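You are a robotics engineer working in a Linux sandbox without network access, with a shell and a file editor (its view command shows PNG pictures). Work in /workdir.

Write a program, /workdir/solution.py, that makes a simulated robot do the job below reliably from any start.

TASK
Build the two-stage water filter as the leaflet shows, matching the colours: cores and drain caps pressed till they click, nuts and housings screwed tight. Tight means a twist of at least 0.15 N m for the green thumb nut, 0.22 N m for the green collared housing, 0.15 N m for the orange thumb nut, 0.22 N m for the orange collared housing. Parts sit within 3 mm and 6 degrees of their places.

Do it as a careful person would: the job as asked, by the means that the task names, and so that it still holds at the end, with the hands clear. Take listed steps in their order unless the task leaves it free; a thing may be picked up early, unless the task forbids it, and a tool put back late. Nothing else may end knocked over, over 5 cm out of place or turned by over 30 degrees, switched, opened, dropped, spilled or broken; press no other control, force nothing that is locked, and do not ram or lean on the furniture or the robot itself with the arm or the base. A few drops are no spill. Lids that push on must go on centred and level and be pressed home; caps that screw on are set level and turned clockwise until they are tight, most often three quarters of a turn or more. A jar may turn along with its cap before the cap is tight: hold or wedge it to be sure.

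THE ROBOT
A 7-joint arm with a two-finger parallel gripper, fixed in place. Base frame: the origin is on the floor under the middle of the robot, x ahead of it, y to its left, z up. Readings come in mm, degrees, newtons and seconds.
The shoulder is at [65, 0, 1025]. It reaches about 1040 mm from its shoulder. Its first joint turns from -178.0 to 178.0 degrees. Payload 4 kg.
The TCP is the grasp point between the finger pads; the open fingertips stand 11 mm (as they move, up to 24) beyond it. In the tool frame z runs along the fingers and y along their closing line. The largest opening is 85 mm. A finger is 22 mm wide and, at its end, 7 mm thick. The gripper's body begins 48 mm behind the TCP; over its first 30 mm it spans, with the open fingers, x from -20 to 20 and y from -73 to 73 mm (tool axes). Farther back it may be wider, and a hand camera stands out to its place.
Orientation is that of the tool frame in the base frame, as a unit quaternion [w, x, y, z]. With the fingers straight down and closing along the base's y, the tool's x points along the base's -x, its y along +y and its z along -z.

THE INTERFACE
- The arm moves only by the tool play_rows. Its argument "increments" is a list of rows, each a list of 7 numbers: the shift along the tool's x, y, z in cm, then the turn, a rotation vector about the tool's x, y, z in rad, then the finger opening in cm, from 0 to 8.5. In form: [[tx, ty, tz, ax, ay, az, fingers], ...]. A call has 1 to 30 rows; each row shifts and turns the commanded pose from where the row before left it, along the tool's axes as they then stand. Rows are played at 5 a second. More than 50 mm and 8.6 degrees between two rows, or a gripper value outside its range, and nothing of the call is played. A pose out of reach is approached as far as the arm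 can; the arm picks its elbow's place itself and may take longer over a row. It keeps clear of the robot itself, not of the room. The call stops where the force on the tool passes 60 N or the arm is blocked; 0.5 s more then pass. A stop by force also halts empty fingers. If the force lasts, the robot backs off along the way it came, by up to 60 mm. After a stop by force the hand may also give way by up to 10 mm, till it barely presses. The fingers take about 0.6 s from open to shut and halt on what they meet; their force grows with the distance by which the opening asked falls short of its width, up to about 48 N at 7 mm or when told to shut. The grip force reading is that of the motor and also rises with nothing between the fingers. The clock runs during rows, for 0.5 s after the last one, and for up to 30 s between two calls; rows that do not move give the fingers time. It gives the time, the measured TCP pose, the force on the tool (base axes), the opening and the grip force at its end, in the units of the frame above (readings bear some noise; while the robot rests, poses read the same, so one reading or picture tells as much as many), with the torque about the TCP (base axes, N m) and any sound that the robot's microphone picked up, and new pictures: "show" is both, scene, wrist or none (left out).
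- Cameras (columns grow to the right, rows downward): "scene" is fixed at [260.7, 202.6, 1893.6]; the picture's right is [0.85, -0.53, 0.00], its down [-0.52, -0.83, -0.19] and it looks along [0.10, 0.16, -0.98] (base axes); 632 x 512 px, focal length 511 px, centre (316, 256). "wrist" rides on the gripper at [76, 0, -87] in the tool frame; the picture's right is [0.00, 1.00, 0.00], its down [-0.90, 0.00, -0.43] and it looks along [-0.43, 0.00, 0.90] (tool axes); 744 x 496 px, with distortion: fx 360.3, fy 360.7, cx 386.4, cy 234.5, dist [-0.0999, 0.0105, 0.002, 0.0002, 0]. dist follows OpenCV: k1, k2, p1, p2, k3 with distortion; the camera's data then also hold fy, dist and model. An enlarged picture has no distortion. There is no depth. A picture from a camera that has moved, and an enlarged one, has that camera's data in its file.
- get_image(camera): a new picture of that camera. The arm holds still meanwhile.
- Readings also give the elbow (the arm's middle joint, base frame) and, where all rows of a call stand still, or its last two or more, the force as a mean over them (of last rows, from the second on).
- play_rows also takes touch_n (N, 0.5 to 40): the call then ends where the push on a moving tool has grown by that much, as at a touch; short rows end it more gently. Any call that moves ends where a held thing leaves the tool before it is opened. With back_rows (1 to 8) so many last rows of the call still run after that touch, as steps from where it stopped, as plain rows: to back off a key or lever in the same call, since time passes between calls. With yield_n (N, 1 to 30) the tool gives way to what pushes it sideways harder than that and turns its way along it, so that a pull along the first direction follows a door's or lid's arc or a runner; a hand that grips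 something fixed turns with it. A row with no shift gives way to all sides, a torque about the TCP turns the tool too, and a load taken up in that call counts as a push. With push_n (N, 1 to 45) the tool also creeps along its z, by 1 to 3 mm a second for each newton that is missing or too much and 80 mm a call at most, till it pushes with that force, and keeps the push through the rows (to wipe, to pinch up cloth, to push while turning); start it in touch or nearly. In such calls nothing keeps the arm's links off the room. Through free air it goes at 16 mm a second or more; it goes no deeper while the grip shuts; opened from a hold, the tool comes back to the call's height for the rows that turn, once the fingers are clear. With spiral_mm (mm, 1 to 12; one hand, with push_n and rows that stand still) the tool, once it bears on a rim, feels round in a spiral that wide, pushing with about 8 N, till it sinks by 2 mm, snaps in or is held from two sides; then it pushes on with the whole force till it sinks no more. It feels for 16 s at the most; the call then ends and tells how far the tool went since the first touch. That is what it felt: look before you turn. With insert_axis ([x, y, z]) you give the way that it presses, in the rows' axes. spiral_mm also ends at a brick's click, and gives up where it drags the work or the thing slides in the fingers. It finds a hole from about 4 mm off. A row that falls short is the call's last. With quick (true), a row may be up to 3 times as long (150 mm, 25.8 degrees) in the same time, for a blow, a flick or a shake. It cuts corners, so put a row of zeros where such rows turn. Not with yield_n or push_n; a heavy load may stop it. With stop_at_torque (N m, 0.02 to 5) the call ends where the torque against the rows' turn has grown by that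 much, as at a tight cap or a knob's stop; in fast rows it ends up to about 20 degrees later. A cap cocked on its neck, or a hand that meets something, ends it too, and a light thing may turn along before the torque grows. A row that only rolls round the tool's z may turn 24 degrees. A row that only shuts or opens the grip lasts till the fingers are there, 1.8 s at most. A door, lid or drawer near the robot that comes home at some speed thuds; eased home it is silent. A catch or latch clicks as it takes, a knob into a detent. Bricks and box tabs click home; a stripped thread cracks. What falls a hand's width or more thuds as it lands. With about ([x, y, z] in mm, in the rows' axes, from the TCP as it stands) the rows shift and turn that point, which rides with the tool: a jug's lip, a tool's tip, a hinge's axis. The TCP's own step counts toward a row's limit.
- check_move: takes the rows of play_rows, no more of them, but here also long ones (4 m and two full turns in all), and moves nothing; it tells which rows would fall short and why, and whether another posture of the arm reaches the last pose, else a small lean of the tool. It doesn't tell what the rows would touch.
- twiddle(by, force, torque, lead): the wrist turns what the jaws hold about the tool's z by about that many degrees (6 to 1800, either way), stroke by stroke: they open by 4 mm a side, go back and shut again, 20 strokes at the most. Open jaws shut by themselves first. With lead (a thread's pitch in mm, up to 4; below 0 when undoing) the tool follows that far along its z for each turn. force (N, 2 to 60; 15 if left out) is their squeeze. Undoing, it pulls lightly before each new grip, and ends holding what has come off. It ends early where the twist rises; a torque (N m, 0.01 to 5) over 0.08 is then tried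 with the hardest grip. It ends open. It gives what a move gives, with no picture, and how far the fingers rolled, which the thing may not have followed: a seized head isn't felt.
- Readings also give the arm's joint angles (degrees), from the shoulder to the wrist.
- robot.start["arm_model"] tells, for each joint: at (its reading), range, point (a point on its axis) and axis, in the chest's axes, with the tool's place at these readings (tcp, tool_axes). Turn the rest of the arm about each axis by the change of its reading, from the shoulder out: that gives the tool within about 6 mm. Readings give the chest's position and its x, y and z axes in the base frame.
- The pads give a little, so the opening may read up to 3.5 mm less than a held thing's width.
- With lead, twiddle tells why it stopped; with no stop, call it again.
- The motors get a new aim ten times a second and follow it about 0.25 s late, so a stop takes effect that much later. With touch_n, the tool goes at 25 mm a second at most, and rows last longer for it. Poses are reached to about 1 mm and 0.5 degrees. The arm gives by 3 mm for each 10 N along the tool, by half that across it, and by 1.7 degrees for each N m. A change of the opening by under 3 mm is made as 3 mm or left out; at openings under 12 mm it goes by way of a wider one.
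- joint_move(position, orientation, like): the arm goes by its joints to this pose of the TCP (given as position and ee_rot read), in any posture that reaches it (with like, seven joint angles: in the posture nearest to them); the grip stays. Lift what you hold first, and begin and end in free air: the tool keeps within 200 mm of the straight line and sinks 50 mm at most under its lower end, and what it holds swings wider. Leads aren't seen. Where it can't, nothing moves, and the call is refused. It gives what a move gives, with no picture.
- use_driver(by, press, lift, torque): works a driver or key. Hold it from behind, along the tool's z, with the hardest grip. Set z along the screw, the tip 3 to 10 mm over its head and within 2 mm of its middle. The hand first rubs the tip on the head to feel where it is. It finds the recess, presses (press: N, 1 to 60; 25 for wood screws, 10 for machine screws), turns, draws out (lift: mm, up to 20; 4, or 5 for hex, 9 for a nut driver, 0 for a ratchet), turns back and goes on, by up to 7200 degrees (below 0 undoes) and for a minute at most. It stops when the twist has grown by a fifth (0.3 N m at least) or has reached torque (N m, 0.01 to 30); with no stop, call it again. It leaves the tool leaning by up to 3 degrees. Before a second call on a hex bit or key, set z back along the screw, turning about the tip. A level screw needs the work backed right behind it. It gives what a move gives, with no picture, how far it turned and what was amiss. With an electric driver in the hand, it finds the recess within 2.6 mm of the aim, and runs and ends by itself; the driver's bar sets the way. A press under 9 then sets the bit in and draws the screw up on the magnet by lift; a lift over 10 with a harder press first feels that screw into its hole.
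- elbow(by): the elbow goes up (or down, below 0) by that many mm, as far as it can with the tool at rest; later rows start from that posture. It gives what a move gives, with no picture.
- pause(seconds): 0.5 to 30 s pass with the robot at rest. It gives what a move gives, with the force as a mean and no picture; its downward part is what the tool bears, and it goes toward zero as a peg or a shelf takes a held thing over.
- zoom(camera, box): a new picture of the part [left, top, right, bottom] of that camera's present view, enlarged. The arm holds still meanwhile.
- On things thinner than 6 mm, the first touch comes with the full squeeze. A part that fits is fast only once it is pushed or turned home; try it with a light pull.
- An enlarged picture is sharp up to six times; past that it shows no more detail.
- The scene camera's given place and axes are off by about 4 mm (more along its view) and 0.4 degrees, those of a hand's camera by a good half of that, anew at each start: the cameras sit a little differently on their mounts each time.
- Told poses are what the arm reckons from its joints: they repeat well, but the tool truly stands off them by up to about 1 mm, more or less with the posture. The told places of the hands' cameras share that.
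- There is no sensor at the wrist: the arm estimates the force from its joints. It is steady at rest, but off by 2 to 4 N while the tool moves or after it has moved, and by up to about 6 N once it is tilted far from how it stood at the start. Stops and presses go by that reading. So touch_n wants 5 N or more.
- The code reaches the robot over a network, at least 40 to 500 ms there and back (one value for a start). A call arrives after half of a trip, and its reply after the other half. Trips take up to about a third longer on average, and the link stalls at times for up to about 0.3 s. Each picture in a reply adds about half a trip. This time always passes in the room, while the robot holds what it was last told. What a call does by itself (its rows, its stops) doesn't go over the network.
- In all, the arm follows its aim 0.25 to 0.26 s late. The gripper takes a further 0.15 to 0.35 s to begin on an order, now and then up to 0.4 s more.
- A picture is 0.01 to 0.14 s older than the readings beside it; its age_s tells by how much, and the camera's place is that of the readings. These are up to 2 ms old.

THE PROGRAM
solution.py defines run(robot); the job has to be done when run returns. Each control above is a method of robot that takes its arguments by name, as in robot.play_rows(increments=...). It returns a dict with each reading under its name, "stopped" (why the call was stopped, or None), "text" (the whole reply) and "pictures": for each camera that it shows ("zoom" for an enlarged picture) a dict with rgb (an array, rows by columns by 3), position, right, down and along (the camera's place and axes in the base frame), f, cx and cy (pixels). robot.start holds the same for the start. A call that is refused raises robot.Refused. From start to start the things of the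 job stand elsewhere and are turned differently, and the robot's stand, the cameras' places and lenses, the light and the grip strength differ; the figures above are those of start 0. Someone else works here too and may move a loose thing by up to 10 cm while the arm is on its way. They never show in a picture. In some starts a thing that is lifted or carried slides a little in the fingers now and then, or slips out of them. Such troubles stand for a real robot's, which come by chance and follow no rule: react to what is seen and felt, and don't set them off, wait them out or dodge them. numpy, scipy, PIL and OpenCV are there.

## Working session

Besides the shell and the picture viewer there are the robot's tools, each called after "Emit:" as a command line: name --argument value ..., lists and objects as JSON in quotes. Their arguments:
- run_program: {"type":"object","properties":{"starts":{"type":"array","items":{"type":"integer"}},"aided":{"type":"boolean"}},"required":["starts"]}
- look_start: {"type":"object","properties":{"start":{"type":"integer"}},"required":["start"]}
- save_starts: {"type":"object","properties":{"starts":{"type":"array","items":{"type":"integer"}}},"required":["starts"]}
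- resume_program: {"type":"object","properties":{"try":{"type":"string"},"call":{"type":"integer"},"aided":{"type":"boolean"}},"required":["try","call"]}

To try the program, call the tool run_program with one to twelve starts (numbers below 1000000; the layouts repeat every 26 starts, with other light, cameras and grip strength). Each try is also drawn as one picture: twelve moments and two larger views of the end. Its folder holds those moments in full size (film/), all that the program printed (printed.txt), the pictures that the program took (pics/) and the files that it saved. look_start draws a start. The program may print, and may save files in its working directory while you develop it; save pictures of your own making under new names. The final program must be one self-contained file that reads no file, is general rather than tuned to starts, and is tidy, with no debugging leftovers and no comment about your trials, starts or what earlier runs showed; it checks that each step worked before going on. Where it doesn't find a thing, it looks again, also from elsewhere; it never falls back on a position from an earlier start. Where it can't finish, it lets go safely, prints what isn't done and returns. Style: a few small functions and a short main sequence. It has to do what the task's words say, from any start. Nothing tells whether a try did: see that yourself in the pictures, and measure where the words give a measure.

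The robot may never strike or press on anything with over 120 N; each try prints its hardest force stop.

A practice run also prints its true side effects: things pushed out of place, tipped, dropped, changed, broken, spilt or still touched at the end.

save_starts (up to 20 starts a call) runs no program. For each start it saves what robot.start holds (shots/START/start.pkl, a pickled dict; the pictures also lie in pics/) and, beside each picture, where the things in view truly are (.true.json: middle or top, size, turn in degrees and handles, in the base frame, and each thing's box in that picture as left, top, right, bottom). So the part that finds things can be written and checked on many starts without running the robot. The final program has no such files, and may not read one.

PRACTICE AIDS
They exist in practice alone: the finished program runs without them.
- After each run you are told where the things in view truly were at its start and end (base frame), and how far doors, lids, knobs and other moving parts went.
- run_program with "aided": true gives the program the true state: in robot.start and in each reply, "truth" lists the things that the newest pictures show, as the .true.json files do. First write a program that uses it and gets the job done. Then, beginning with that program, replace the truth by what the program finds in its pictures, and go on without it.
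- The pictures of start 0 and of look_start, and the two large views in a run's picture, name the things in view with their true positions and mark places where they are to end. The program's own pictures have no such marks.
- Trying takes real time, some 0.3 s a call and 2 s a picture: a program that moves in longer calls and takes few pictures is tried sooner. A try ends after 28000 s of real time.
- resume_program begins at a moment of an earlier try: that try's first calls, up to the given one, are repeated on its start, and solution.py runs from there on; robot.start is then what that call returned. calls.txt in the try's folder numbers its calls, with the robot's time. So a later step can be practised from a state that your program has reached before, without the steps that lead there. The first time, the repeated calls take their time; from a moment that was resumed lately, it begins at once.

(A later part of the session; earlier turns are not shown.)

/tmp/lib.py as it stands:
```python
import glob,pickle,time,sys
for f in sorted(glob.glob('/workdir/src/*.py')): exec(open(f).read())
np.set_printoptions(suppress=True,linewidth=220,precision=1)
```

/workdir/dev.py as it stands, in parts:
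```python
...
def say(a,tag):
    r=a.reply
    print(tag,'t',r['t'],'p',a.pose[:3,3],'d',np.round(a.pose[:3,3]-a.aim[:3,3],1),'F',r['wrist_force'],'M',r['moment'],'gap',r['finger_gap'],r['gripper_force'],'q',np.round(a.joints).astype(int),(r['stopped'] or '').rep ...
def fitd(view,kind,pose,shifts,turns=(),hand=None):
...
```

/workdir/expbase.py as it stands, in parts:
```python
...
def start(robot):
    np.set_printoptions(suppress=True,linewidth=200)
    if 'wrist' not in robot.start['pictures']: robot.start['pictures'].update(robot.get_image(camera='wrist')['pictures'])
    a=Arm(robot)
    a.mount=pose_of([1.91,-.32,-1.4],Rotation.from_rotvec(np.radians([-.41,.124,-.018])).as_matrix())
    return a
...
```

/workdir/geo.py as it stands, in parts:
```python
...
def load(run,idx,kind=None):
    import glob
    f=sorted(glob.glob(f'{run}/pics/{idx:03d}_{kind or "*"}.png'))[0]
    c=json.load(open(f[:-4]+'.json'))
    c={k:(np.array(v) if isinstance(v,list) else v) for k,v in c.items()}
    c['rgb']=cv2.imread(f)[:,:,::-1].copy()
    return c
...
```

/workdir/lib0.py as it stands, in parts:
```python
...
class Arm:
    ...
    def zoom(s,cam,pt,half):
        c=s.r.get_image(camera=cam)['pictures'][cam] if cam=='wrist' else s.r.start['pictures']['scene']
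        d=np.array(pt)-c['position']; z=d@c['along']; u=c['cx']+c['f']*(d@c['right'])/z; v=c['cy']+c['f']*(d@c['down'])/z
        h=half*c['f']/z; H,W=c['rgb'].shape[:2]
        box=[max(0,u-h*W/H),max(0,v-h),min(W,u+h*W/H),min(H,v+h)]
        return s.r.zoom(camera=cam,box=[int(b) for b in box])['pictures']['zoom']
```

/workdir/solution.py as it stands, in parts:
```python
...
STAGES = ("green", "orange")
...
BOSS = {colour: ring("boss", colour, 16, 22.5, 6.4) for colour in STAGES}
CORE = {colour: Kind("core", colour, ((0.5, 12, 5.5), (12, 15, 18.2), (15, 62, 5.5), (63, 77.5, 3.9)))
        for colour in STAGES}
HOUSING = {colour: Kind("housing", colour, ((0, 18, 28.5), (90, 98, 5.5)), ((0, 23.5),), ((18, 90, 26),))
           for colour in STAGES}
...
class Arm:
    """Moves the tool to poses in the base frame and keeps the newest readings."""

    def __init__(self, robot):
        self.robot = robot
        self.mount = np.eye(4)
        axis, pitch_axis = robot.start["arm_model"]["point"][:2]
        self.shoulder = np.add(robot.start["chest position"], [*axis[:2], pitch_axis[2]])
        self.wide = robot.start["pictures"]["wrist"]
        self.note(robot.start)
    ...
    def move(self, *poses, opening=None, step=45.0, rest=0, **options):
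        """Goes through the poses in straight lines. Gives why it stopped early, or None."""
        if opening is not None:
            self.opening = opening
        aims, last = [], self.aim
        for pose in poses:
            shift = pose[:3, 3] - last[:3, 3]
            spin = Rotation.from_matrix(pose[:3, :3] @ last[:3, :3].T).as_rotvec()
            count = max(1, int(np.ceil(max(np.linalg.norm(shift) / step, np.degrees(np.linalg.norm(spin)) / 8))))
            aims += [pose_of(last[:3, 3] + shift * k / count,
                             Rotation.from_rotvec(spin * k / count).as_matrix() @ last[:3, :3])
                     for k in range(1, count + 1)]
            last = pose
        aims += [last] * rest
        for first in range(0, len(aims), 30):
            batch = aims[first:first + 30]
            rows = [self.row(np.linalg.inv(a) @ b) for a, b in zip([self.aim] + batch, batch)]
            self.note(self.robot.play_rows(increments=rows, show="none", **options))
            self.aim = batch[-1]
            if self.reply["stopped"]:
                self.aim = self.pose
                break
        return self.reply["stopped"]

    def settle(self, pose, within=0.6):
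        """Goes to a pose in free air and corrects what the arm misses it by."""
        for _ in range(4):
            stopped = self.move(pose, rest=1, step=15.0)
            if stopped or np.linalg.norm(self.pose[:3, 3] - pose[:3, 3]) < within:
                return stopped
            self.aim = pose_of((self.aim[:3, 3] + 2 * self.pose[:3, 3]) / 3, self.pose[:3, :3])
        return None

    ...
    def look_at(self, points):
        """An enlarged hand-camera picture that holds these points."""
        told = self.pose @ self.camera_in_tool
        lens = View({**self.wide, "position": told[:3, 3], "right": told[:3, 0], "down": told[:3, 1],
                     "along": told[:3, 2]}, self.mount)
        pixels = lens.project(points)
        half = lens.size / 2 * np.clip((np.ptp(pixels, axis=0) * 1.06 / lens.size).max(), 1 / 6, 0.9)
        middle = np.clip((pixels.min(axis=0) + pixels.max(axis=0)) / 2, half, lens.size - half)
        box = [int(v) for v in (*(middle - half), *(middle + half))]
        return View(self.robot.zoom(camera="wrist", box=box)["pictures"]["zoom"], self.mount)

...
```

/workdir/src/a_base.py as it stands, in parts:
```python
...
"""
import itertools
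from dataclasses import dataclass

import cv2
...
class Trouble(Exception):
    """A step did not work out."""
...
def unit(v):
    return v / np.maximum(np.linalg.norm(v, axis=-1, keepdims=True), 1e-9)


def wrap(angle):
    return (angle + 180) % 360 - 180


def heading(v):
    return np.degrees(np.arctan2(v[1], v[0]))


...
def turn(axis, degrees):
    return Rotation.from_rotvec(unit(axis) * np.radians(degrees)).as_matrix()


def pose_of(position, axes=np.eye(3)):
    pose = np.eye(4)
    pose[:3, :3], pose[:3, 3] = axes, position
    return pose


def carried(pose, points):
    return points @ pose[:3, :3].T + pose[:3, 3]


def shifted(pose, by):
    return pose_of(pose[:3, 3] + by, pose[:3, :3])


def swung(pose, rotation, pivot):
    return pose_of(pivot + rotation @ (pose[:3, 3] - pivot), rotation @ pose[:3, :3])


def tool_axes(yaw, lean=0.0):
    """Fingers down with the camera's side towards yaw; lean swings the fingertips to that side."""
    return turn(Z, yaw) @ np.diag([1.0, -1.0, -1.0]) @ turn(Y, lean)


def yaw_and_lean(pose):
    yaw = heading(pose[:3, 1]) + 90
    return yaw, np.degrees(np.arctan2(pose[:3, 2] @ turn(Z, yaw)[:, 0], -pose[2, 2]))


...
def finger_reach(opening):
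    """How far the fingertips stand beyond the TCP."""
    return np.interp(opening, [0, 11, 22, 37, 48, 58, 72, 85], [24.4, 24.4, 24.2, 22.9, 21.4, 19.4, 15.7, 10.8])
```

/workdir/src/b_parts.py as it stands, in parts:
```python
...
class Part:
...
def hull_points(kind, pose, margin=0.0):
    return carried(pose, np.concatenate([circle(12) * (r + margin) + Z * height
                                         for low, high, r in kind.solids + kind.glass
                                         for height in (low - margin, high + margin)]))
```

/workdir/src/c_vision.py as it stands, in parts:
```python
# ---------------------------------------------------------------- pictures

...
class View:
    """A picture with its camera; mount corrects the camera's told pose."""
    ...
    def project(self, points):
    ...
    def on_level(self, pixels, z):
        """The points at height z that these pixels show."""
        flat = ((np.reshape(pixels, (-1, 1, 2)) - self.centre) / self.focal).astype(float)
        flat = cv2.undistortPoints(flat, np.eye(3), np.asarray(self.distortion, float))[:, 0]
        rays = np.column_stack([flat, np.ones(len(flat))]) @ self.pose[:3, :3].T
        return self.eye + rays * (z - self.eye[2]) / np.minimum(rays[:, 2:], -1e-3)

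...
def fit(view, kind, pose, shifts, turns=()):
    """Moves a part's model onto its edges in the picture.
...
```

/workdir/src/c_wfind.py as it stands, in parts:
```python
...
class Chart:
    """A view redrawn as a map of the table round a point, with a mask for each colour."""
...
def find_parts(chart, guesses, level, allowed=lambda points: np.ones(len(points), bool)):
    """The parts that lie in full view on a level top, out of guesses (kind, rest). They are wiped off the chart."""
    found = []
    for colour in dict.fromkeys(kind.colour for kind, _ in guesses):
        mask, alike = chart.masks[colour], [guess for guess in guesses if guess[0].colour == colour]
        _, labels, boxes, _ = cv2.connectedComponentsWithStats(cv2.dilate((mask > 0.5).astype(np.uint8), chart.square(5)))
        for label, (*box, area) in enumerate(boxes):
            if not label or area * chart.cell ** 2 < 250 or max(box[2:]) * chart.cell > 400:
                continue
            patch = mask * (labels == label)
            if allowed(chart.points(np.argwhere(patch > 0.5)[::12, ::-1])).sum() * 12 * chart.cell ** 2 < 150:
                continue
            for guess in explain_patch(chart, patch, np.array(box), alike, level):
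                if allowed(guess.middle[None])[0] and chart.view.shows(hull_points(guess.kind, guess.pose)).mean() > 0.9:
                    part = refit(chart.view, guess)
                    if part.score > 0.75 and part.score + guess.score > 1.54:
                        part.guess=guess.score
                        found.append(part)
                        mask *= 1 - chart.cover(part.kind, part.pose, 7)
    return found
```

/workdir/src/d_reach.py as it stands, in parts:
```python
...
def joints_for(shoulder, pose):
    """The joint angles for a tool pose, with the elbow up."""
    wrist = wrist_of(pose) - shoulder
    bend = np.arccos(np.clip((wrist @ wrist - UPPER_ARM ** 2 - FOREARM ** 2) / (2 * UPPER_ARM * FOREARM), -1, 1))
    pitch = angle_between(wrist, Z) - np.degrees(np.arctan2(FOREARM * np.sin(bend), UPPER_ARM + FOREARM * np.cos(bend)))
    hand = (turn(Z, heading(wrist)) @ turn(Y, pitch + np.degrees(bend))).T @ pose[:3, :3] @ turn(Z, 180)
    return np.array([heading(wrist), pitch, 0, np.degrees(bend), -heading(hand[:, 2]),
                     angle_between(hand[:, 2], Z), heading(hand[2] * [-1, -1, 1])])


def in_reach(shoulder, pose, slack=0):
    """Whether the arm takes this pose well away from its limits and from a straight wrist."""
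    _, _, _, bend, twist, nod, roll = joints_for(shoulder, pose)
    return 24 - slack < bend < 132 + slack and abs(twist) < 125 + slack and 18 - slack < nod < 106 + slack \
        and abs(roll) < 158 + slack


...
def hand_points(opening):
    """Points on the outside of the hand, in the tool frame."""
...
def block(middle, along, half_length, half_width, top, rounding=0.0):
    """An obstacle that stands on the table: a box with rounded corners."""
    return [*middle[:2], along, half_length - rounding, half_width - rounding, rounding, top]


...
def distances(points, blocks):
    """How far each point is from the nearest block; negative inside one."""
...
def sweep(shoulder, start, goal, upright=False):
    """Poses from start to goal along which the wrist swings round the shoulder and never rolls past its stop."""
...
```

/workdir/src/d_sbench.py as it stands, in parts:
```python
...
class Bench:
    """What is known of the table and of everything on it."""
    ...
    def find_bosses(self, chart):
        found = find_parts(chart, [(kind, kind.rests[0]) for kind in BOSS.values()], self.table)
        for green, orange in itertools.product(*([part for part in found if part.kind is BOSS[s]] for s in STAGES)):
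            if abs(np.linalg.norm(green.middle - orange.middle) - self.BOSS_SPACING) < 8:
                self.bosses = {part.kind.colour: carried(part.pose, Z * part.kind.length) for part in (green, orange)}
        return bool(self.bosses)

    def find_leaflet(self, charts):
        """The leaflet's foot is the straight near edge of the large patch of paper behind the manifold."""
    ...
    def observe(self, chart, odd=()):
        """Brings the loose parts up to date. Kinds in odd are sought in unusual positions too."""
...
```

View /tmp/m.png

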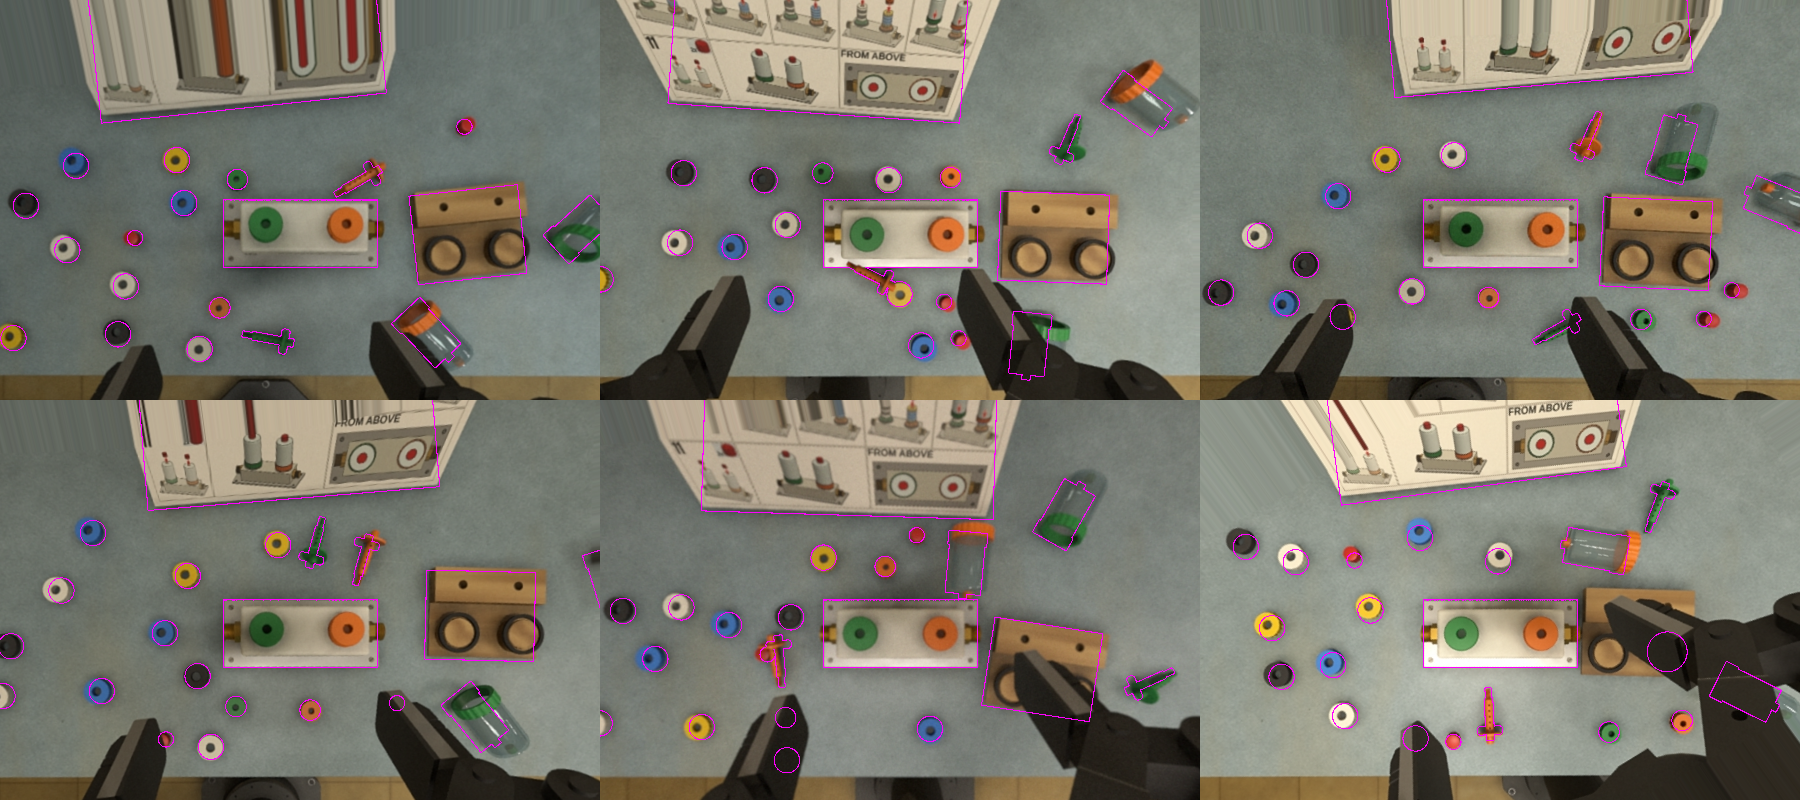

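```bash
cd /workdir; sed -n '/^def lying/,$p' runs/015_start2/solution.py; cut -c1-230 runs/015_start2/printed.txt | tail -22; sed -n '/^def lying/,$p' runs/008_start0/solution.py | head -50
```

```text
def lying(pos,hd,tilt): return pose_of(pos,turn(Z,hd)@turn(Y,tilt))
def seals(robot):
    return [(t['centre'],t['tilt']) for t in robot.get_image(camera='wrist')['truth'] if 'seal' in t['name']]
def near(robot,pos):
    return min((np.array(c) for c,_ in seals(robot)),key=lambda c:np.linalg.norm(c-pos))
def run(robot):
    a=start(robot); a.mount=np.eye(4)
    S=[np.array(t['centre']) for t in robot.start['truth'] if 'seal' in t['name']]
    var={589:0,471:1,607:2}[int(S[0][0])]
    az=heading(S[0]); yaw=heading(S[1]-S[0])+90
    if abs(wrap(yaw-az))>90: yaw+=180
    R=tool_axes(yaw)
    y0,_=yaw_and_lean(a.pose); az0=heading(a.pose[:3,3])
    d=wrap(yaw-az)-wrap(y0-az0)+wrap(az-az0)
    mid=(a.pose[:3,3]+S[0])/2; mid[:2]*=max(1,480/np.hypot(*mid[:2])); mid[2]=1000
    a.move(pose_of(mid,tool_axes(y0+d/2)),pose_of([*S[0][:2],900],R))
    # gentle pinch
    pos=S[0]-2*Z; c=pos+R[:,1]*25
    a.move(pose_of(c+80*Z,R),opening=15); a.settle(pose_of(c+Z*34,R))
    a.move(pose_of(c+Z*20,R),step=1.5,touch_n=5); say(a,'touch step')
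    a.move(shifted(a.aim,-Z*.5)); a.grip((8,7,6)[var]); say(a,'pinch')
    a.look_at(hull_points(SEAL,pose_of(pos),12)); T=a.aim
    a.move(shifted(T,Z*15),step=3,rest=2); say(a,'lift'); print(seals(robot))
    a.look_at(hull_points(SEAL,pose_of(pos+Z*15),12))
    a.move(shifted(T,Z*80),shifted(T,Z*15),rest=6); say(a,'shake'); print(seals(robot))
    a.move(shifted(T,Z*2),step=4); a.grip(15)
    # tip onto the step
    a.move(shifted(a.aim,50*Z)); a.move(pose_of(S[1]+50*Z,R),opening=68,rest=2)
    pos=near(robot,S[1])-2*Z
    T=pose_of(pos+Z*(19.4-1.5),R); a.settle(T); a.grip((53,50,54)[var]); say(a,'grip')
    low=pos+R[:,1]*25
    T2=swung(T,turn(np.cross(-R[:,1],Z),7),low)
    a.move(swung(T,turn(np.cross(-R[:,1],Z),3.5),low),T2,rest=2); say(a,'rolled'); print(seals(robot))
    a.look_at(hull_points(SEAL,pose_of(pos),12))
    a.move(shifted(T2,R[:,1]*6),step=2,rest=2); say(a,'shifted'); print(seals(robot))
    a.grip(66); a.move(shifted(a.aim,25*Z),step=8); print(seals(robot))
    a.look_at(hull_points(SEAL,pose_of(pos),12))
touch step t 10.9 p [606.6 165.5 785.2] d [0. 0. 0.] F [-0.2, 0.4, 1.7] M [-0.15, 0.05, 0.08] gap 15.2 0.0 q [22 51 10 78 -9 52 32] stopped in row 8: TOUCH []
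pinch t 13.3 p [606.1 165.3 784.9] d [-0.5 -0.2  0.2] F [0.8, 0.6, 3.5] M [-0.05, 0.0, 0.03] gap 8.8 0.1 q [22 51 10 78 -9 52 32]  []
lift t 15.6 p [606.2 165.1 799.6] d [-0.4 -0.4 -0.1] F [1.1, 1.0, 0.5] M [-0.16, 0.03, 0.01] gap 8.8 0.1 q [22 50 10 78 -9 54 32]  []
[([589.0, 183.0, 760.0], 0), ([651.0, 116.0, 760.0], 0)]
shake t 18.6 p [605.7 165.1 799.4] d [-0.9 -0.4 -0.3] F [0.5, 0.0, 1.7] M [-0.13, 0.08, 0.0] gap 8.8 0.2 q [22 50  9 78 -8 53 32]  []
[([589.0, 183.0, 760.0], 0), ([651.0, 116.0, 760.0], 0)]
grip t 31.4 p [650.3 116.5 776.5] d [-0.2  0.2  0.2] F [0.4, 1.5, 1.4] M [-0.31, 0.04, -0.04] gap 58.0 23.0 q [16 55  9 71 -9 55 37]  []
rolled t 32.8 p [652.9 113.9 779.4] d [ 0.3 -0.4  0.6] F [-0.7, 1.9, 2.6] M [-0.34, 0.01, -0.04] gap 58.0 23.3 q [ 10  58   6  64 -12  63  41]  []
[([589.0, 183.0, 760.0], 0), ([652.0, 115.0, 763.0], 8)]
shifted t 35.0 p [656.7 109.7 778.5] d [ 0.1 -0.1 -0.3] F [-0.9, 1.1, 1.0] M [-0.28, -0.16, 0.06] gap 58.0 22.8 q [ 10  58   6  63 -12  64  41]  []
[([589.0, 183.0, 760.0], 0), ([656.0, 111.0, 762.0], 8)]
[([589.0, 183.0, 760.0], 0), ([656.0, 111.0, 760.0], 8)]
def lying(pos,hd,tilt): return pose_of(pos,turn(Z,hd)@turn(Y,tilt))
def pick(a,K,pos,yaw,tipz,op,grip,lean=0):
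    R=tool_axes(yaw,lean); pos=np.array(pos,float)
    a.move(shifted(a.aim,Z*(930-a.aim[2,3])));a.move(pose_of([*pos[:2],900],R),opening=op); a.settle(pose_of(pos+[0,0,50],R))
    p,s=fitd(a.look_at(hull_points(K,pose_of(pos),6)),K,pose_of(pos),[3*X,3*Y,.2*Z],hand=a.hand)
    a.settle(pose_of(p[:3,3]+Z*(finger_reach(2*K.radius)+tipz),R))
    a.grip(grip); say(a,'grip')
    held=np.linalg.inv(a.pose)@p
    a.move(shifted(a.aim,Z*30),step=10,rest=2); say(a,'lift')
    return inhand(a,K,held)
def run(robot):
    a=start(robot)
    R=a.aim[:3,:3]
    a.settle(pose_of(B['green']+Z*75,R)); 
    K=CORE['green']
    fitd(a.look_at(hull_points(K,pose_of(B['green']-12*Z),6)),K,pose_of(B['green']-11*Z),[1*X,1*Y,1*Z],[1*X,1*Y],hand=a.hand)
    a.move(pose_of(B['green']+Z*34,R),opening=16)
    a.move(pose_of(B['green']+Z*20,R),step=2,touch_n=7); say(a,'on flange')
    for f in (10,20,30,40):
        a.move(a.aim,rest=8,push_n=f); say(a,f'push {f}'); a.aim=a.pose
    print(a.reply['text'])
    a.move(shifted(a.aim,Z*20)); a.move(shifted(a.aim,Z*90)); truth(a,'green core')
    for pos,c,tz,g in (([605,243,758],'green',-4,48),([677,185,758],'orange',-2.5,0)):
        held=pick(a,SEAL,pos,40,tz,75,g)
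        a.move(shifted(a.aim,Z*110)); a.move(pose_of(B[c]+Z*120,tool_axes(135 if c=='green' else 45)),rest=2); say(a,'over')
        held=inhand(a,SEAL,held)
        T=upright(a,held,B[c])
        if c=='green':
            a.settle(shifted(T,Z*30))
        a.settle(shifted(T,Z*8)); say(a,'above')
        a.move(shifted(T,-Z*19),step=2,touch_n=7); say(a,'down')
        a.grip(68); a.move(shifted(a.aim,Z*50),rest=2)
        fitd(a.look_at(hull_points(SEAL,pose_of(B[c]-16*Z),6)),SEAL,pose_of(B[c]-16*Z),[2*X,2*Y,2*Z],hand=a.hand)
        truth(a,'seal')
    z=3
    for col,pos in (('white',[255,398,740]),('black',[186,502,740]),('white',[243,544,740])):
        K=DISC[col]
        held=pick(a,K,pos,60,1.5,50,0)
        a.move(shifted(a.aim,Z*130)); a.move(pose_of(B['green']+Z*120,tool_axes(45)),rest=2); say(a,'over')
        held=inhand(a,K,held)
        T=upright(a,held,B['green'])
        a.settle(shifted(T,Z*70)); say(a,'above')
        a.move(shifted(T,Z*(z-4)),step=4,touch_n=8); say(a,'down'); print('base at',(a.pose@held)[:3,3]-B['green'])
        a.grip(48); a.move(shifted(a.aim,Z*70),rest=2)
        fitd(a.look_at(hull_points(K,pose_of(B['green']+z*Z),16)),K,pose_of(B['green']+z*Z),[1*X,1*Y,2*Z],hand=a.hand)
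        truth(a,col); z+=10
```

```bash
cd /workdir; cat > src/e_arm.py <<'E'
# ---------------------------------------------------------------- the arm

class Arm:
    """Moves the tool to poses in the base frame and keeps the newest readings."""

    def __init__(self, robot):
        self.robot = robot
        self.mount = np.eye(4)
        axis, pitch_axis = robot.start["arm_model"]["point"][:2]
        self.shoulder = np.add(robot.start["chest position"], [*axis[:2], pitch_axis[2]])
        self.wide = robot.start["pictures"]["wrist"]
        self.sounds = []
        self.note(robot.start)
        self.opening = self.gap
        self.camera_in_tool = np.linalg.inv(self.pose) @ View(self.wide).told

    def note(self, reply):
        w, x, y, z = reply["ee_rot"]
        self.aim = self.pose = pose_of(reply["position"], Rotation.from_quat([x, y, z, w]).as_matrix())
        self.gap = reply["finger_gap"]
        self.joints = np.array(reply["joint angles"])
        self.sounds.append(str(reply.get("heard", "")))
        return reply

    def row(self, step):
        return [*map(float, step[:3, 3] / 10), *map(float, Rotation.from_matrix(step[:3, :3]).as_rotvec()),
                float(np.clip(self.opening, 0, 85) / 10)]

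    def play(self, *poses, opening=None, step=45.0, rest=0, **options):
        """Goes through the poses in straight lines. Gives why it stopped early, or None."""
        if opening is not None:
            self.opening = opening
        aims = [self.aim]
        for pose in poses:
            aims += between(aims[-1], pose, step)
        aims += aims[-1:] * rest
        for first in range(0, len(aims) - 1, 30):
            batch = aims[first:first + 31]
            rows = [self.row(np.linalg.inv(a) @ b) for a, b in zip(batch, batch[1:])]
            stopped = self.note(self.robot.play_rows(increments=rows, show="none", **options))["stopped"]
            if stopped:
                return stopped
            self.aim = batch[-1]
        return None

    def move(self, *poses, **options):
        stopped = self.play(*poses, **options)
        if stopped:
            raise Trouble(f"the arm {stopped}")
        if np.linalg.norm(self.pose[:3, 3] - self.aim[:3, 3]) > 2.5 or angle_apart(self.pose, self.aim) > 1.2:
            self.aim = self.pose

    def settle(self, pose, within=0.5, **options):
        """Goes to a pose in free air and corrects what the arm misses it by."""
        for _ in range(4):
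            self.move(pose, rest=1, step=20.0, **options)
            if np.linalg.norm(self.pose[:3, 3] - pose[:3, 3]) < within:
                return
            self.aim = pose_of((self.aim[:3, 3] + 2 * self.pose[:3, 3]) / 3, self.pose[:3, :3])

    def feel(self, pose, force=7, step=5.0):
        """Goes towards a pose until the tool touches something. Gives whether it did."""
        stopped = self.play(pose, step=step, touch_n=force)
        if stopped and "force" not in stopped:
            raise Trouble(f"the arm {stopped}")
        return bool(stopped)

    def press(self, force, rows=8, **options):
        self.play(self.aim, rest=rows, push_n=force, **options)
        self.aim = self.pose

    def rise(self, height, step=20.0):
        self.move(shifted(self.aim, height * Z), step=step, rest=1)

    def grip(self, opening):
        self.play(self.aim, opening=opening, rest=1)

    def repose(self, pose):
        """Goes to a pose high in the air by the joints, so that the elbow ends upright."""
        x, y, z, w = map(float, Rotation.from_matrix(pose[:3, :3]).as_quat())
        try:
            self.note(self.robot.joint_move(position=pose[:3, 3].tolist(), orientation=[w, x, y, z],
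                                            like=joints_for(self.shoulder, pose).tolist()))
        except self.robot.Refused:
            self.move(*sweep(self.shoulder, self.aim, pose)[1:], rest=1)

    def travel(self, goal, bench, load=None, opening=None):
        """Rises until the way is clear, swings over to the goal and comes down on it."""
        points = hand_points(max(self.opening, opening or 0))
        if load:
            points = np.concatenate([points, hull_points(load.kind, load.pose)])
        blocks = bench.blocks() + [block(bench.middle, 0, 2000, 2000, bench.table)]
        for height, upright in itertools.product(bench.table + np.arange(40, 480, 20), (False, True)):
            first, last = (shifted(pose, Z * max(0, height - pose[2, 3])) for pose in (self.aim, goal))
            way = sweep(self.shoulder, first, last, upright)
            if all(in_reach(self.shoulder, pose, 10) for pose in way[1:-1]) and all(
                    distances(carried(pose, points), blocks).min() > 20 for pose in way):
                self.move(first, *way, last, goal, rest=1, opening=opening)
                return
        raise Trouble("there is no clear way for the arm")

    def look(self):
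        return View(self.robot.get_image(camera="wrist")["pictures"]["wrist"], self.mount, (self.pose, self.gap))

    def look_at(self, points):
        """An enlarged hand-camera picture that holds these points."""
        told = self.pose @ self.camera_in_tool
        lens = View({**self.wide, "position": told[:3, 3], "right": told[:3, 0], "down": told[:3, 1],
                     "along": told[:3, 2]}, self.mount)
        pixels = lens.project(points)
        half = lens.size / 2 * np.clip((np.ptp(pixels, axis=0) * 1.06 / lens.size).max(), 1 / 6, 0.9)
        middle = np.clip((pixels.min(axis=0) + pixels.max(axis=0)) / 2, half, lens.size - half)
        box = [int(v) for v in (*(middle - half), *(middle + half))]
        return View(self.robot.zoom(camera="wrist", box=box)["pictures"]["zoom"], self.mount, (self.pose, self.gap))

    def measure(self, part, shifts, turns=()):
        """The part as an enlarged picture shows it near where it is expected."""
        view = self.look_at(hull_points(part.kind, part.pose, 4 + 2 * np.abs(shifts).max()))
        return Part(part.kind, *fit(view, part.kind, part.pose, shifts, turns))


E
python3 - <<'E'
p='/workdir/src/a_base.py'; s=open(p).read()
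s=s.replace('''def tool_axes(''','''def angle_apart(a, b):
    return np.degrees(Rotation.from_matrix(b[:3, :3] @ a[:3, :3].T).magnitude())


def between(start, goal, step):
    """Poses on the straight way from start to goal, at most a step and 8 degrees apart."""
    shift, spin = goal[:3, 3] - start[:3, 3], Rotation.from_matrix(goal[:3, :3] @ start[:3, :3].T).as_rotvec()
    count = int(max(np.linalg.norm(shift) / step, angle_apart(start, goal) / 8)) + 1
    return [pose_of(start[:3, 3] + shift * share, Rotation.from_rotvec(spin * share).as_matrix() @ start[:3, :3])
            for share in np.arange(1, count + 1) / count]


def tool_axes(''')
s=s.replace("import itertools\n","import itertools\nfrom collections import Counter\n")
open(p,'w').write(s)
p='/workdir/src/c_wfind.py'; s=open(p).read()
s=s.replace("                        part.guess=guess.score\n","")
open(p,'w').write(s)
E
cat > src/f_survey.py <<'E'
# ---------------------------------------------------------------- looking round

USUAL_TABLE_HEIGHT = 740
OUTLOOKS = [(470, 0), (470, -24), (470, 24), (470, 48), (350, 30), (350, 0), (350, -30), (470, -48),
            (600, -35), (600, -12), (600, 12), (600, 35), (400, 65), (400, -65)]


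def outlook(arm, table, towards, radius, swing):
    """A pose from which the hand camera looks straight down on a good part of the table."""
    azimuth = heading(towards - arm.shoulder) + swing
    return pose_of([*(arm.shoulder + radius * turn(Z, azimuth)[:, 0])[:2], table + 350], tool_axes(azimuth, 28))


def chart_below(arm, table):
    view = arm.look()
    return Chart(view, view.on_level(view.centre, table + 5)[0])


def find_manifold(arm, bench):
    scene = View(arm.robot.start["pictures"]["scene"])
    towards = scene.on_level(scene.centre, bench.table)[0]
    arm.move(shifted(arm.aim, Z * max(0, bench.table + 350 - arm.aim[2, 3])), opening=85, rest=1)
    for place in OUTLOOKS:
        arm.repose(outlook(arm, bench.table, towards, *place))
        if bench.find_bosses(chart_below(arm, bench.table)):
            return
    raise Trouble("the manifold is not in sight")


def sight_bosses(arm, bench):
    """Sees the bosses from several sides: for each sight the stage, the camera's told pose and the boss in its frame."""
    sights = []
    for yaw, height in ((0, 150), (110, 150), (110, 75), (0, 75), (-110, 75), (-110, 150)):
        arm.travel(pose_of(bench.middle + height * Z, tool_axes(heading(bench.middle - arm.shoulder) + yaw)), bench)
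        poses = {stage: pose_of(top - BOSS[stage].length * Z) for stage, top in bench.bosses.items()}
        view = arm.look_at(np.concatenate([hull_points(BOSS[stage], poses[stage], 10) for stage in STAGES]))
        for stage in STAGES:
            pose, share = fit(view, BOSS[stage], poses[stage], [4 * X, 4 * Y, 4 * Z])
            if share > 0.7:
                sights.append((stage, view.told, carried(np.linalg.inv(view.told) @ pose, BOSS[stage].length * Z)))
    if len(sights) < 8:
        raise Trouble("the bosses cannot be measured")
    return sights


def touch_boss(arm, bench):
    """The height of the bosses' tops, by touch."""
    over = pose_of(bench.bosses["green"] + finger_reach(15) * Z, tool_axes(heading(bench.middle - arm.shoulder)))
    arm.travel(shifted(over, 25 * Z), bench, opening=15)
    if not arm.feel(shifted(over, -20 * Z), step=2):
        raise Trouble("the boss cannot be felt")
    top = arm.pose[2, 3] - finger_reach(arm.gap)
    arm.rise(40)
    return top


def calibrate(arm, bench):
    """Finds how the hand camera sits on its mount, and with that where the bosses truly are."""
    sights, top = sight_bosses(arm, bench), touch_boss(arm, bench)

    def unpack(x):
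        return (pose_of(x[:3], Rotation.from_rotvec(np.radians(x[3:6])).as_matrix()),
                {stage: np.array([*place, top]) for stage, place in zip(STAGES, x[6:10].reshape(2, 2))}, x[10])

    def misses(x):
        mount, bosses, scale = unpack(x)
        errors = [(carried(np.linalg.inv(told @ mount), bosses[stage]) - scale * seen, unit(seen))
                  for stage, told, seen in sights]
        return np.concatenate([0.06 * x[:3], 0.5 * x[3:6], *(error - 0.7 * ray * (error @ ray) for error, ray in errors)])

    guess = [0] * 6 + [value for stage in STAGES for value in bench.bosses[stage][:2]] + [1]
    arm.mount, bench.bosses, _ = unpack(optimize.least_squares(misses, guess, loss="soft_l1", f_scale=0.5).x)
    bench.table = top - bench.BOSS_HEIGHT


def survey(arm, bench, wanted):
    """Looks over the table from one place after another until the leaflet and all these parts are found."""
    charts = []
    for place in OUTLOOKS:
        arm.travel(outlook(arm, bench.table, bench.middle, *place), bench, opening=85)
        charts.append(chart_below(arm, bench.table))
        if len(charts) == 3:
            bench.find_leaflet(charts)
        for chart in charts if len(charts) == 3 else charts[3:][-1:]:
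            bench.observe(chart)
        if bench.stand and not Counter(wanted) - Counter(part.kind for part in bench.loose):
            return


def search(arm, bench, kind):
    """Looks for a part that is not where it was, from the nearest places first."""
    here = arm.pose[:3, 3]
    poses = [outlook(arm, bench.table, bench.middle, *place) for place in OUTLOOKS]
    for pose in sorted(poses, key=lambda pose: np.linalg.norm(pose[:3, 3] + 60 * unit(pose[:3, 3] * [1, 1, 0]) - here)):
        arm.travel(pose, bench, opening=85)
        if any(part.kind is kind for part in bench.observe(chart_below(arm, bench.table), [kind])):
            return
    raise Trouble(f"the {kind.name} is nowhere to be seen")


E
cat > src/g_plan.py <<'E'
# ---------------------------------------------------------------- choosing grasps

HOVER = 70
# Where the fingers take a part that stands and one that lies: a height on its axis, and how far the tips go past it.
HOLDS = {"seal": ((-1.5, 0), None), "core": (None, (38, 6.5)), "housing": ((62, 0), (50, 14)),
         "disc": ((1.5, 0), (5, 8)), "nut": ((1.5, 0), (5.5, 8)), "cap": ((4, 0), (8, 6))}


def hold_of(part):
    """The point of a part between the pads, how far the fingertips go past it, and the part's width there."""
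    along, past = HOLDS[part.kind.form][int(part.tilt > 45)]
    bodies = [body for body in part.kind.solids + part.kind.glass if body[0] <= max(along, 0) <= body[1]]
    return carried(part.pose, along * Z), past, 2 * bodies[0][2]


def grasps(part, table):
    """The tool poses that take a part across its axis."""
    point, past, width = hold_of(part)
    if part.tilt > 45:
        ways = itertools.product(heading(part.pose[:3, 2]) + np.array([0, 180]), range(-60, 61, 6))
    else:
        ways = itertools.product(range(0, 360, 10), [0])
    for yaw, lean in ways:
        axes = tool_axes(yaw, lean)
        room = (point[2] - table - 1.5 - 11 * abs(axes[2, 0])) / -axes[2, 2]
        yield pose_of(point - axes[:, 2] * (finger_reach(width) - min(past, room)), axes)


def merit(arm, bench, pose, opening, blocks, lift=HOVER):
    """How good a pose is for the hand: its room in mm, less a little for strain. Below 0 it won't do."""
    if not (in_reach(arm.shoulder, pose) and in_reach(arm.shoulder, shifted(pose, lift * Z))):
        return -100
    hand = hand_points(opening)
    points = carried(pose, hand)
    needs = np.where(hand[:, 2] < -40, 5, 0.5)
    room = min((distances(points, blocks) - needs).min(), points[needs > 1, 2].min() - bench.table - 8)
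    yaw, lean = yaw_and_lean(pose)
    strain = abs(wrap(yaw - heading(pose[:3, 3] - arm.shoulder))) / 60 + abs(lean) / 40
    return room if room < 0 else min(room, 10) * (1 - strain / 15)


def best_placing(arm, bench, held, goal, stage=None):
    """The tool pose that brings a held part to a goal, turned about its axis as suits the hand best, and its merit."""
    blocks, opening = bench.blocks(stage), hold_of(held)[2] + 14 if False else arm.release_opening(held)
    poses = [goal @ pose_of(0 * Z, turn(Z, spin)) @ np.linalg.inv(held.pose) for spin in range(0, 360, 10)]
    return max(((merit(arm, bench, pose, opening, blocks), pose) for pose in poses), key=lambda option: option[0])
E
```

```text
(no output)
```

```bash
cd /workdir; cat > src/g_plan.py <<'E'
# ---------------------------------------------------------------- choosing grasps

HOVER = 70
# Where the fingers take a part that stands and one that lies: a height on its axis, and how far the tips go past it.
HOLDS = {"seal": ((-1.5, 0), None), "core": ((38, 0), (38, 6.5)), "housing": ((62, 0), (50, 14)),
         "disc": ((1.5, 0), (5, 8)), "nut": ((1.5, 0), (5.5, 8)), "cap": ((4, 0), (8, 6))}


@dataclass
class Grasp:
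    part: Part
    pose: np.ndarray
    width: float
    opening: float
    merit: float = -100.0

    @property
    def held(self):
        """The part in the tool's frame."""
        return Part(self.part.kind, np.linalg.inv(self.pose) @ self.part.pose)


def grasps(part, table):
    """The ways to take a part across its axis."""
    lying = part.tilt > 45
    along, past = HOLDS[part.kind.form][int(lying)]
    point = carried(part.pose, along * Z)
    width = next(2 * r for low, high, r in part.kind.solids + part.kind.glass if low <= max(along, 0) <= high)
    ways = itertools.product(heading(part.pose[:3, 2]) + np.array([0, 180]), range(-60, 61, 6)) if lying \
        else itertools.product(range(0, 360, 10), [0])
    for yaw, lean in ways:
        axes = tool_axes(yaw, lean)
        room = (point[2] - table - 1.5 - 11 * abs(axes[2, 0])) / -axes[2, 2]
        yield Grasp(part, pose_of(point - axes[:, 2] * (finger_reach(width) - min(past, room)), axes), width, width + 11)


def merit(arm, bench, pose, opening, without=None):
    """How good a pose is for the hand: its room in mm, less a little for strain. Below 0 it won't do."""
    if not (in_reach(arm.shoulder, pose) and in_reach(arm.shoulder, shifted(pose, 1.5 * HOVER * Z))):
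        return -100
    hand = hand_points(opening)
    points, body = carried(pose, hand), hand[:, 2] < -40
    room = min((distances(points, bench.blocks(without)) - 0.5 - 5 * body).min(), points[body, 2].min() - bench.table - 8)
    yaw, lean = yaw_and_lean(pose)
    strain = abs(wrap(yaw - heading(pose[:3, 3] - arm.shoulder))) / 60 + abs(lean) / 40 + angle_apart(arm.pose, pose) / 45
    return room if room < 0 else min(room, 10) / (1 + strain / 15)


def best_placing(arm, bench, grasp, goal, stage=None):
    """The same grasp with its part at a goal, turned about the vertical as suits the hand best."""
    placings = []
    for spin in range(0, 360, 10):
        part = Part(grasp.part.kind, swung(goal, turn(Z, spin), Part(grasp.part.kind, goal).middle))
        pose = part.pose @ np.linalg.inv(grasp.held.pose)
        if pose[2, 2] < -0.1:
            placings.append(Grasp(part, pose, grasp.width, grasp.opening, merit(arm, bench, pose, grasp.opening, stage)))
    return max(placings, key=lambda placing: placing.merit, default=replace(grasp, merit=-100))


def best_grasp(arm, bench, part, goal=None, stage=None):
    """The grasp with the most room, both where the part lies and at its goal."""
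    options = [replace(grasp, merit=merit(arm, bench, grasp.pose, grasp.opening, part)) for grasp in grasps(part, bench.table)]
    options.sort(key=lambda grasp: -grasp.merit)
    if goal is None or part.tilt < 45:
        return options[0]
    best = replace(options[0], merit=min(options[0].merit, -50))
    for grasp in options:
        if grasp.merit > best.merit:
            worth = min(grasp.merit, best_placing(arm, bench, grasp, goal, stage).merit)
            best = replace(grasp, merit=worth) if worth > best.merit else best
    return best


E
sed -i 's/from dataclasses import dataclass/from dataclasses import dataclass, replace/' src/a_base.py
cat > /tmp/p.py <<'E'
exec(open('/tmp/lib.py').read())
class A: shoulder=np.array([60,0,1025.]); pose=pose_of([400,200,1000],tool_axes(30))
for s in map(int,sys.argv[1:]):
    O=pickle.load(open(f'runs/016_start{s}/survey.pkl','rb')); O=[O[1],O[0],O[2]]
    V=[View(o['pic'],hand=(o['pose'],o['gap'])) for o in O]
    C=[Chart(v,v.on_level(v.centre,745)[0]) for v in V]
    b=Bench(740)
    any(b.find_bosses(c) for c in C); b.find_leaflet(C)
    for c in C: b.observe(c)
    print('start',s,'manifold',b.middle)
    def rep(p,goal,stage):
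        t=time.time(); g=best_grasp(A,b,p,goal,stage); pl=best_placing(A,b,g,goal,stage); az=heading(g.pose[:3,3]-A.shoulder)
        y,l=yaw_and_lean(g.pose); y2,l2=yaw_and_lean(pl.pose)
        print('  ',p.kind.name,'merit %.1f'%g.merit,'r %d'%np.hypot(*(p.middle-A.shoulder)[:2]),'pick %d %d'%(wrap(y-az),l),'place %d %d (%.1f)'%(wrap(y2-heading(b.middle-A.shoulder)),l2,pl.merit),'free %.1f'%best_grasp(A,b,p).merit,'%.1fs'%(time.time()-t))
    for st in STAGES:
        p=next(p for p in b.loose if p.kind is CORE[st]); goal=pose_of(b.bosses[st]-12*Z); rep(p,goal,st); b.loose.remove(p); b.built[st].append(Part(p.kind,goal))
    print('   pucks',[round(best_grasp(A,b,p).merit,1) for p in b.loose if p.tilt<45])
    b.loose=[p for p in b.loose if p.kind.form in('housing','cap')]
    for st in STAGES:
        p=next(p for p in b.loose if p.kind is HOUSING[st]); goal=pose_of(b.bosses[st]-12*Z); rep(p,goal,st); b.loose.remove(p); b.built[st].append(Part(p.kind,goal))
E
python3 /tmp/p.py 0 1 2 3 4 5
```

```text
start 0 manifold [483.  416.2 800. ]
   green core merit 7.7 r 438 pick 72 -36 place -54 67 (7.7) free 8.2 0.2s
   orange core merit -1.0 r 677 pick 126 -23 place 75 79 (7.2) free 5.9 0.1s
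   pucks [np.float64(9.2), np.float64(9.2), np.float64(9.8), np.float64(9.7), -100, -100, np.float64(9.6), np.float64(9.6), np.float64(9.5), np.float64(9.5), -100, np.float64(9.4), -100, np.float64(9.4), np.float64(9.7), np.float64(9.6)]
   green housing merit -50.0 r 738 pick -12 12 place -47 12 (-100.0) free 9.2 0.0s
   orange housing merit 7.8 r 483 pick 67 48 place -84 -43 (7.8) free 8.6 0.3s
start 1 manifold [445.1 305.  800. ]
   green core merit -50.0 r 700 pick 3 0 place -16 0 (-100.0) free 9.8 0.0s
   orange core merit -16.2 r 426 pick 63 -24 place 71 79 (7.2) free -1.5 0.2s
   pucks [np.float64(9.8), np.float64(10.0), np.float64(9.9), np.float64(9.7), np.float64(9.5), np.float64(9.7), np.float64(9.6), np.float64(9.6), np.float64(9.4), np.float64(9.1), np.float64(9.2), -100, np.float64(9.8), np.float64(10.0), np.float64(9.7), np.float64(9.8)]
   green housing merit -50.0 r 403 pick 31 0 place 0 0 (-100.0) free 9.5 0.1s
   orange housing merit -100.0 r 795 pick -94 -59 place 21 32 (8.7) free -100.0 0.0s
start 2 manifold [485.6 343.7 800. ]
   green core merit 7.2 r 425 pick 138 -24 place -68 79 (7.4) free 9.0 0.1s
   orange core merit -50.0 r 716 pick -7 6 place -17 6 (-100.0) free 9.7 0.0s
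   pucks [np.float64(9.8), np.float64(9.5), np.float64(9.6), np.float64(9.4), np.float64(9.5), np.float64(9.7), np.float64(9.4), np.float64(9.6), np.float64(9.7), np.float64(9.1), np.float64(9.2), np.float64(9.8), np.float64(9.7), np.float64(9.6), np.float64(9.9), np.float64(9.7)]
   green housing merit -50.0 r 745 pick 9 11 place -9 11 (-100.0) free 9.5 0.0s
   orange housing merit -100.0 r 757 pick 106 -59 place 21 32 (8.7) free -100.0 0.0s
start 3 manifold [448.1 374.1 800. ]
   green core merit -50.0 r 676 pick -12 0 place -14 0 (-100.0) free 9.8 0.0s
   orange core merit -50.0 r 657 pick -7 0 place -15 0 (-100.0) free 9.9 0.0s
   pucks [np.float64(9.4), np.float64(9.5), np.float64(9.4), np.float64(9.6), np.float64(9.5), -100, np.float64(9.8), np.float64(9.7), np.float64(9.6), np.float64(9.1), np.float64(9.2), np.float64(10.0), np.float64(9.7), np.float64(9.9), np.float64(9.6), np.float64(9.7)]
   green housing merit 7.9 r 491 pick 73 48 place -63 -44 (8.0) free 8.6 0.3s
   orange housing merit 8.0 r 775 pick 54 54 place -73 -37 (8.0) free 8.5 0.2s
start 4 manifold [340.2 414.7 800. ]
   green core merit 7.6 r 503 pick -31 -36 place -65 67 (7.6) free 9.0 0.1s
   orange core merit -4.2 r 528 pick 152 -35 place 64 67 (7.4) free -4.2 0.1s
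   pucks [np.float64(9.2), np.float64(9.2), np.float64(9.7), np.float64(9.6), np.float64(-1.0), np.float64(9.5), np.float64(9.4), np.float64(9.3), np.float64(9.4), np.float64(9.4), -100, np.float64(9.5), np.float64(9.4), np.float64(9.3), np.float64(9.5), np.float64(9.7)]
   green housing merit -50.0 r 690 pick -16 0 place -40 0 (-100.0) free 9.6 0.0s
   orange housing merit 1.6 r 593 pick -5 18 place -135 -74 (1.6) free 9.8 0.1s
start 5 manifold [484.6 255.3 800. ]
   green core merit 6.7 r 615 pick 157 -24 place -71 79 (7.3) free 9.1 0.1s
   orange core merit -2.8 r 408 pick -38 -24 place 78 79 (7.2) free 9.2 0.1s
   pucks [np.float64(10.0), np.float64(9.7), -100, np.float64(9.7), -100, np.float64(10.0), np.float64(9.7), np.float64(9.7), np.float64(9.8), -100, np.float64(9.7), -100, np.float64(9.7), -100, -100]
   green housing merit 7.4 r 354 pick 83 29 place 88 -62 (7.4) free 8.8 0.2s
   orange housing merit 8.0 r 562 pick 67 -42 place 48 49 (8.0) free 8.7 0.2s
```

```bash
cd /workdir; python3 - <<'E'
import json,glob,numpy as np
for s in range(13):
    T={}
    for f in glob.glob(f'shots/{s}/pics/*.true.json'):
        d=json.load(open(f)); d=d if isinstance(d,list) else d.get('things',d)
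        for t in d: T[(t['name'],tuple(t['centre']))]=t
    print(s,[(t['name'].split()[-1],int(np.hypot(t['centre'][0]-60,t['centre'][1]))) for t in T.values() if np.hypot(t['centre'][0]-60,t['centre'][1])>690 or 'seal' in t['name'] or np.hypot(t['centre'][0]-60,t['centre'][1])<380])
E
python3 - <<'E'
exec(open('/tmp/lib.py').read())
ims=[]
for s,k,box in ((1,1,(340,260,480,360)),(4,1,None),(0,1,None)):
    O=pickle.load(open(f'runs/016_start{s}/survey.pkl','rb')); O=[O[1],O[0],O[2]]
    V=[View(o['pic'],hand=(o['pose'],o['gap'])) for o in O]
    C=[Chart(v,v.on_level(v.centre,745)[0]) for v in V]
    b=Bench(740); any(b.find_bosses(c) for c in C); b.find_leaflet(C)
    for c in C: b.observe(c)
    p=next(p for p in b.loose if p.kind is CORE['orange']); u,v=V[0].project(p.middle).astype(int)
    ims.append(cv2.resize(V[0].rgb[v-60:v+60,u-70:u+70,::-1],None,fx=4,fy=4,interpolation=cv2.INTER_CUBIC))
cv2.imwrite('/tmp/m.png',np.hstack(ims))
E
```

```text
0 [('seal', 596), ('disc', 753), ('seal', 644), ('ring', 697), ('ring', 770), ('disc', 720), ('housing', 737), ('cap', 791)]
1 [('seal', 520), ('seal', 565), ('ring', 335), ('tube', 705)]
2 [('seal', 560), ('seal', 602), ('housing', 744)]
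3 [('seal', 589), ('pad', 703), ('seal', 628), ('ring', 759)]
4 [('seal', 423), ('disc', 735), ('seal', 433), ('ring', 354), ('housing', 691)]
5 [('seal', 407), ('disc', 847), ('pad', 776), ('seal', 394), ('disc', 738), ('nut', 289), ('housing', 351), ('cap', 718)]
6 [('seal', 526), ('disc', 716), ('disc', 785), ('pad', 724), ('seal', 562), ('ring', 708), ('housing', 772)]
7 [('seal', 482), ('pad', 735), ('disc', 813), ('seal', 517), ('ring', 359), ('ring', 794), ('tube', 727), ('nut', 354)]
8 [('seal', 555), ('pad', 804), ('pad', 708), ('seal', 576), ('ring', 717), ('ring', 769), ('ring', 731), ('tube', 735)]
9 [('seal', 517), ('disc', 821), ('pad', 692), ('disc', 761), ('seal', 549), ('nut', 746), ('housing', 706)]
10 [('seal', 421), ('disc', 725), ('disc', 768), ('pad', 337), ('seal', 418), ('ring', 690), ('ring', 818), ('ring', 714), ('housing', 341)]
11 [('seal', 475), ('disc', 690), ('pad', 799), ('pad', 701), ('seal', 487), ('disc', 696), ('ring', 722)]
12 [('seal', 678), ('pad', 748), ('pad', 697), ('seal', 682)]
```

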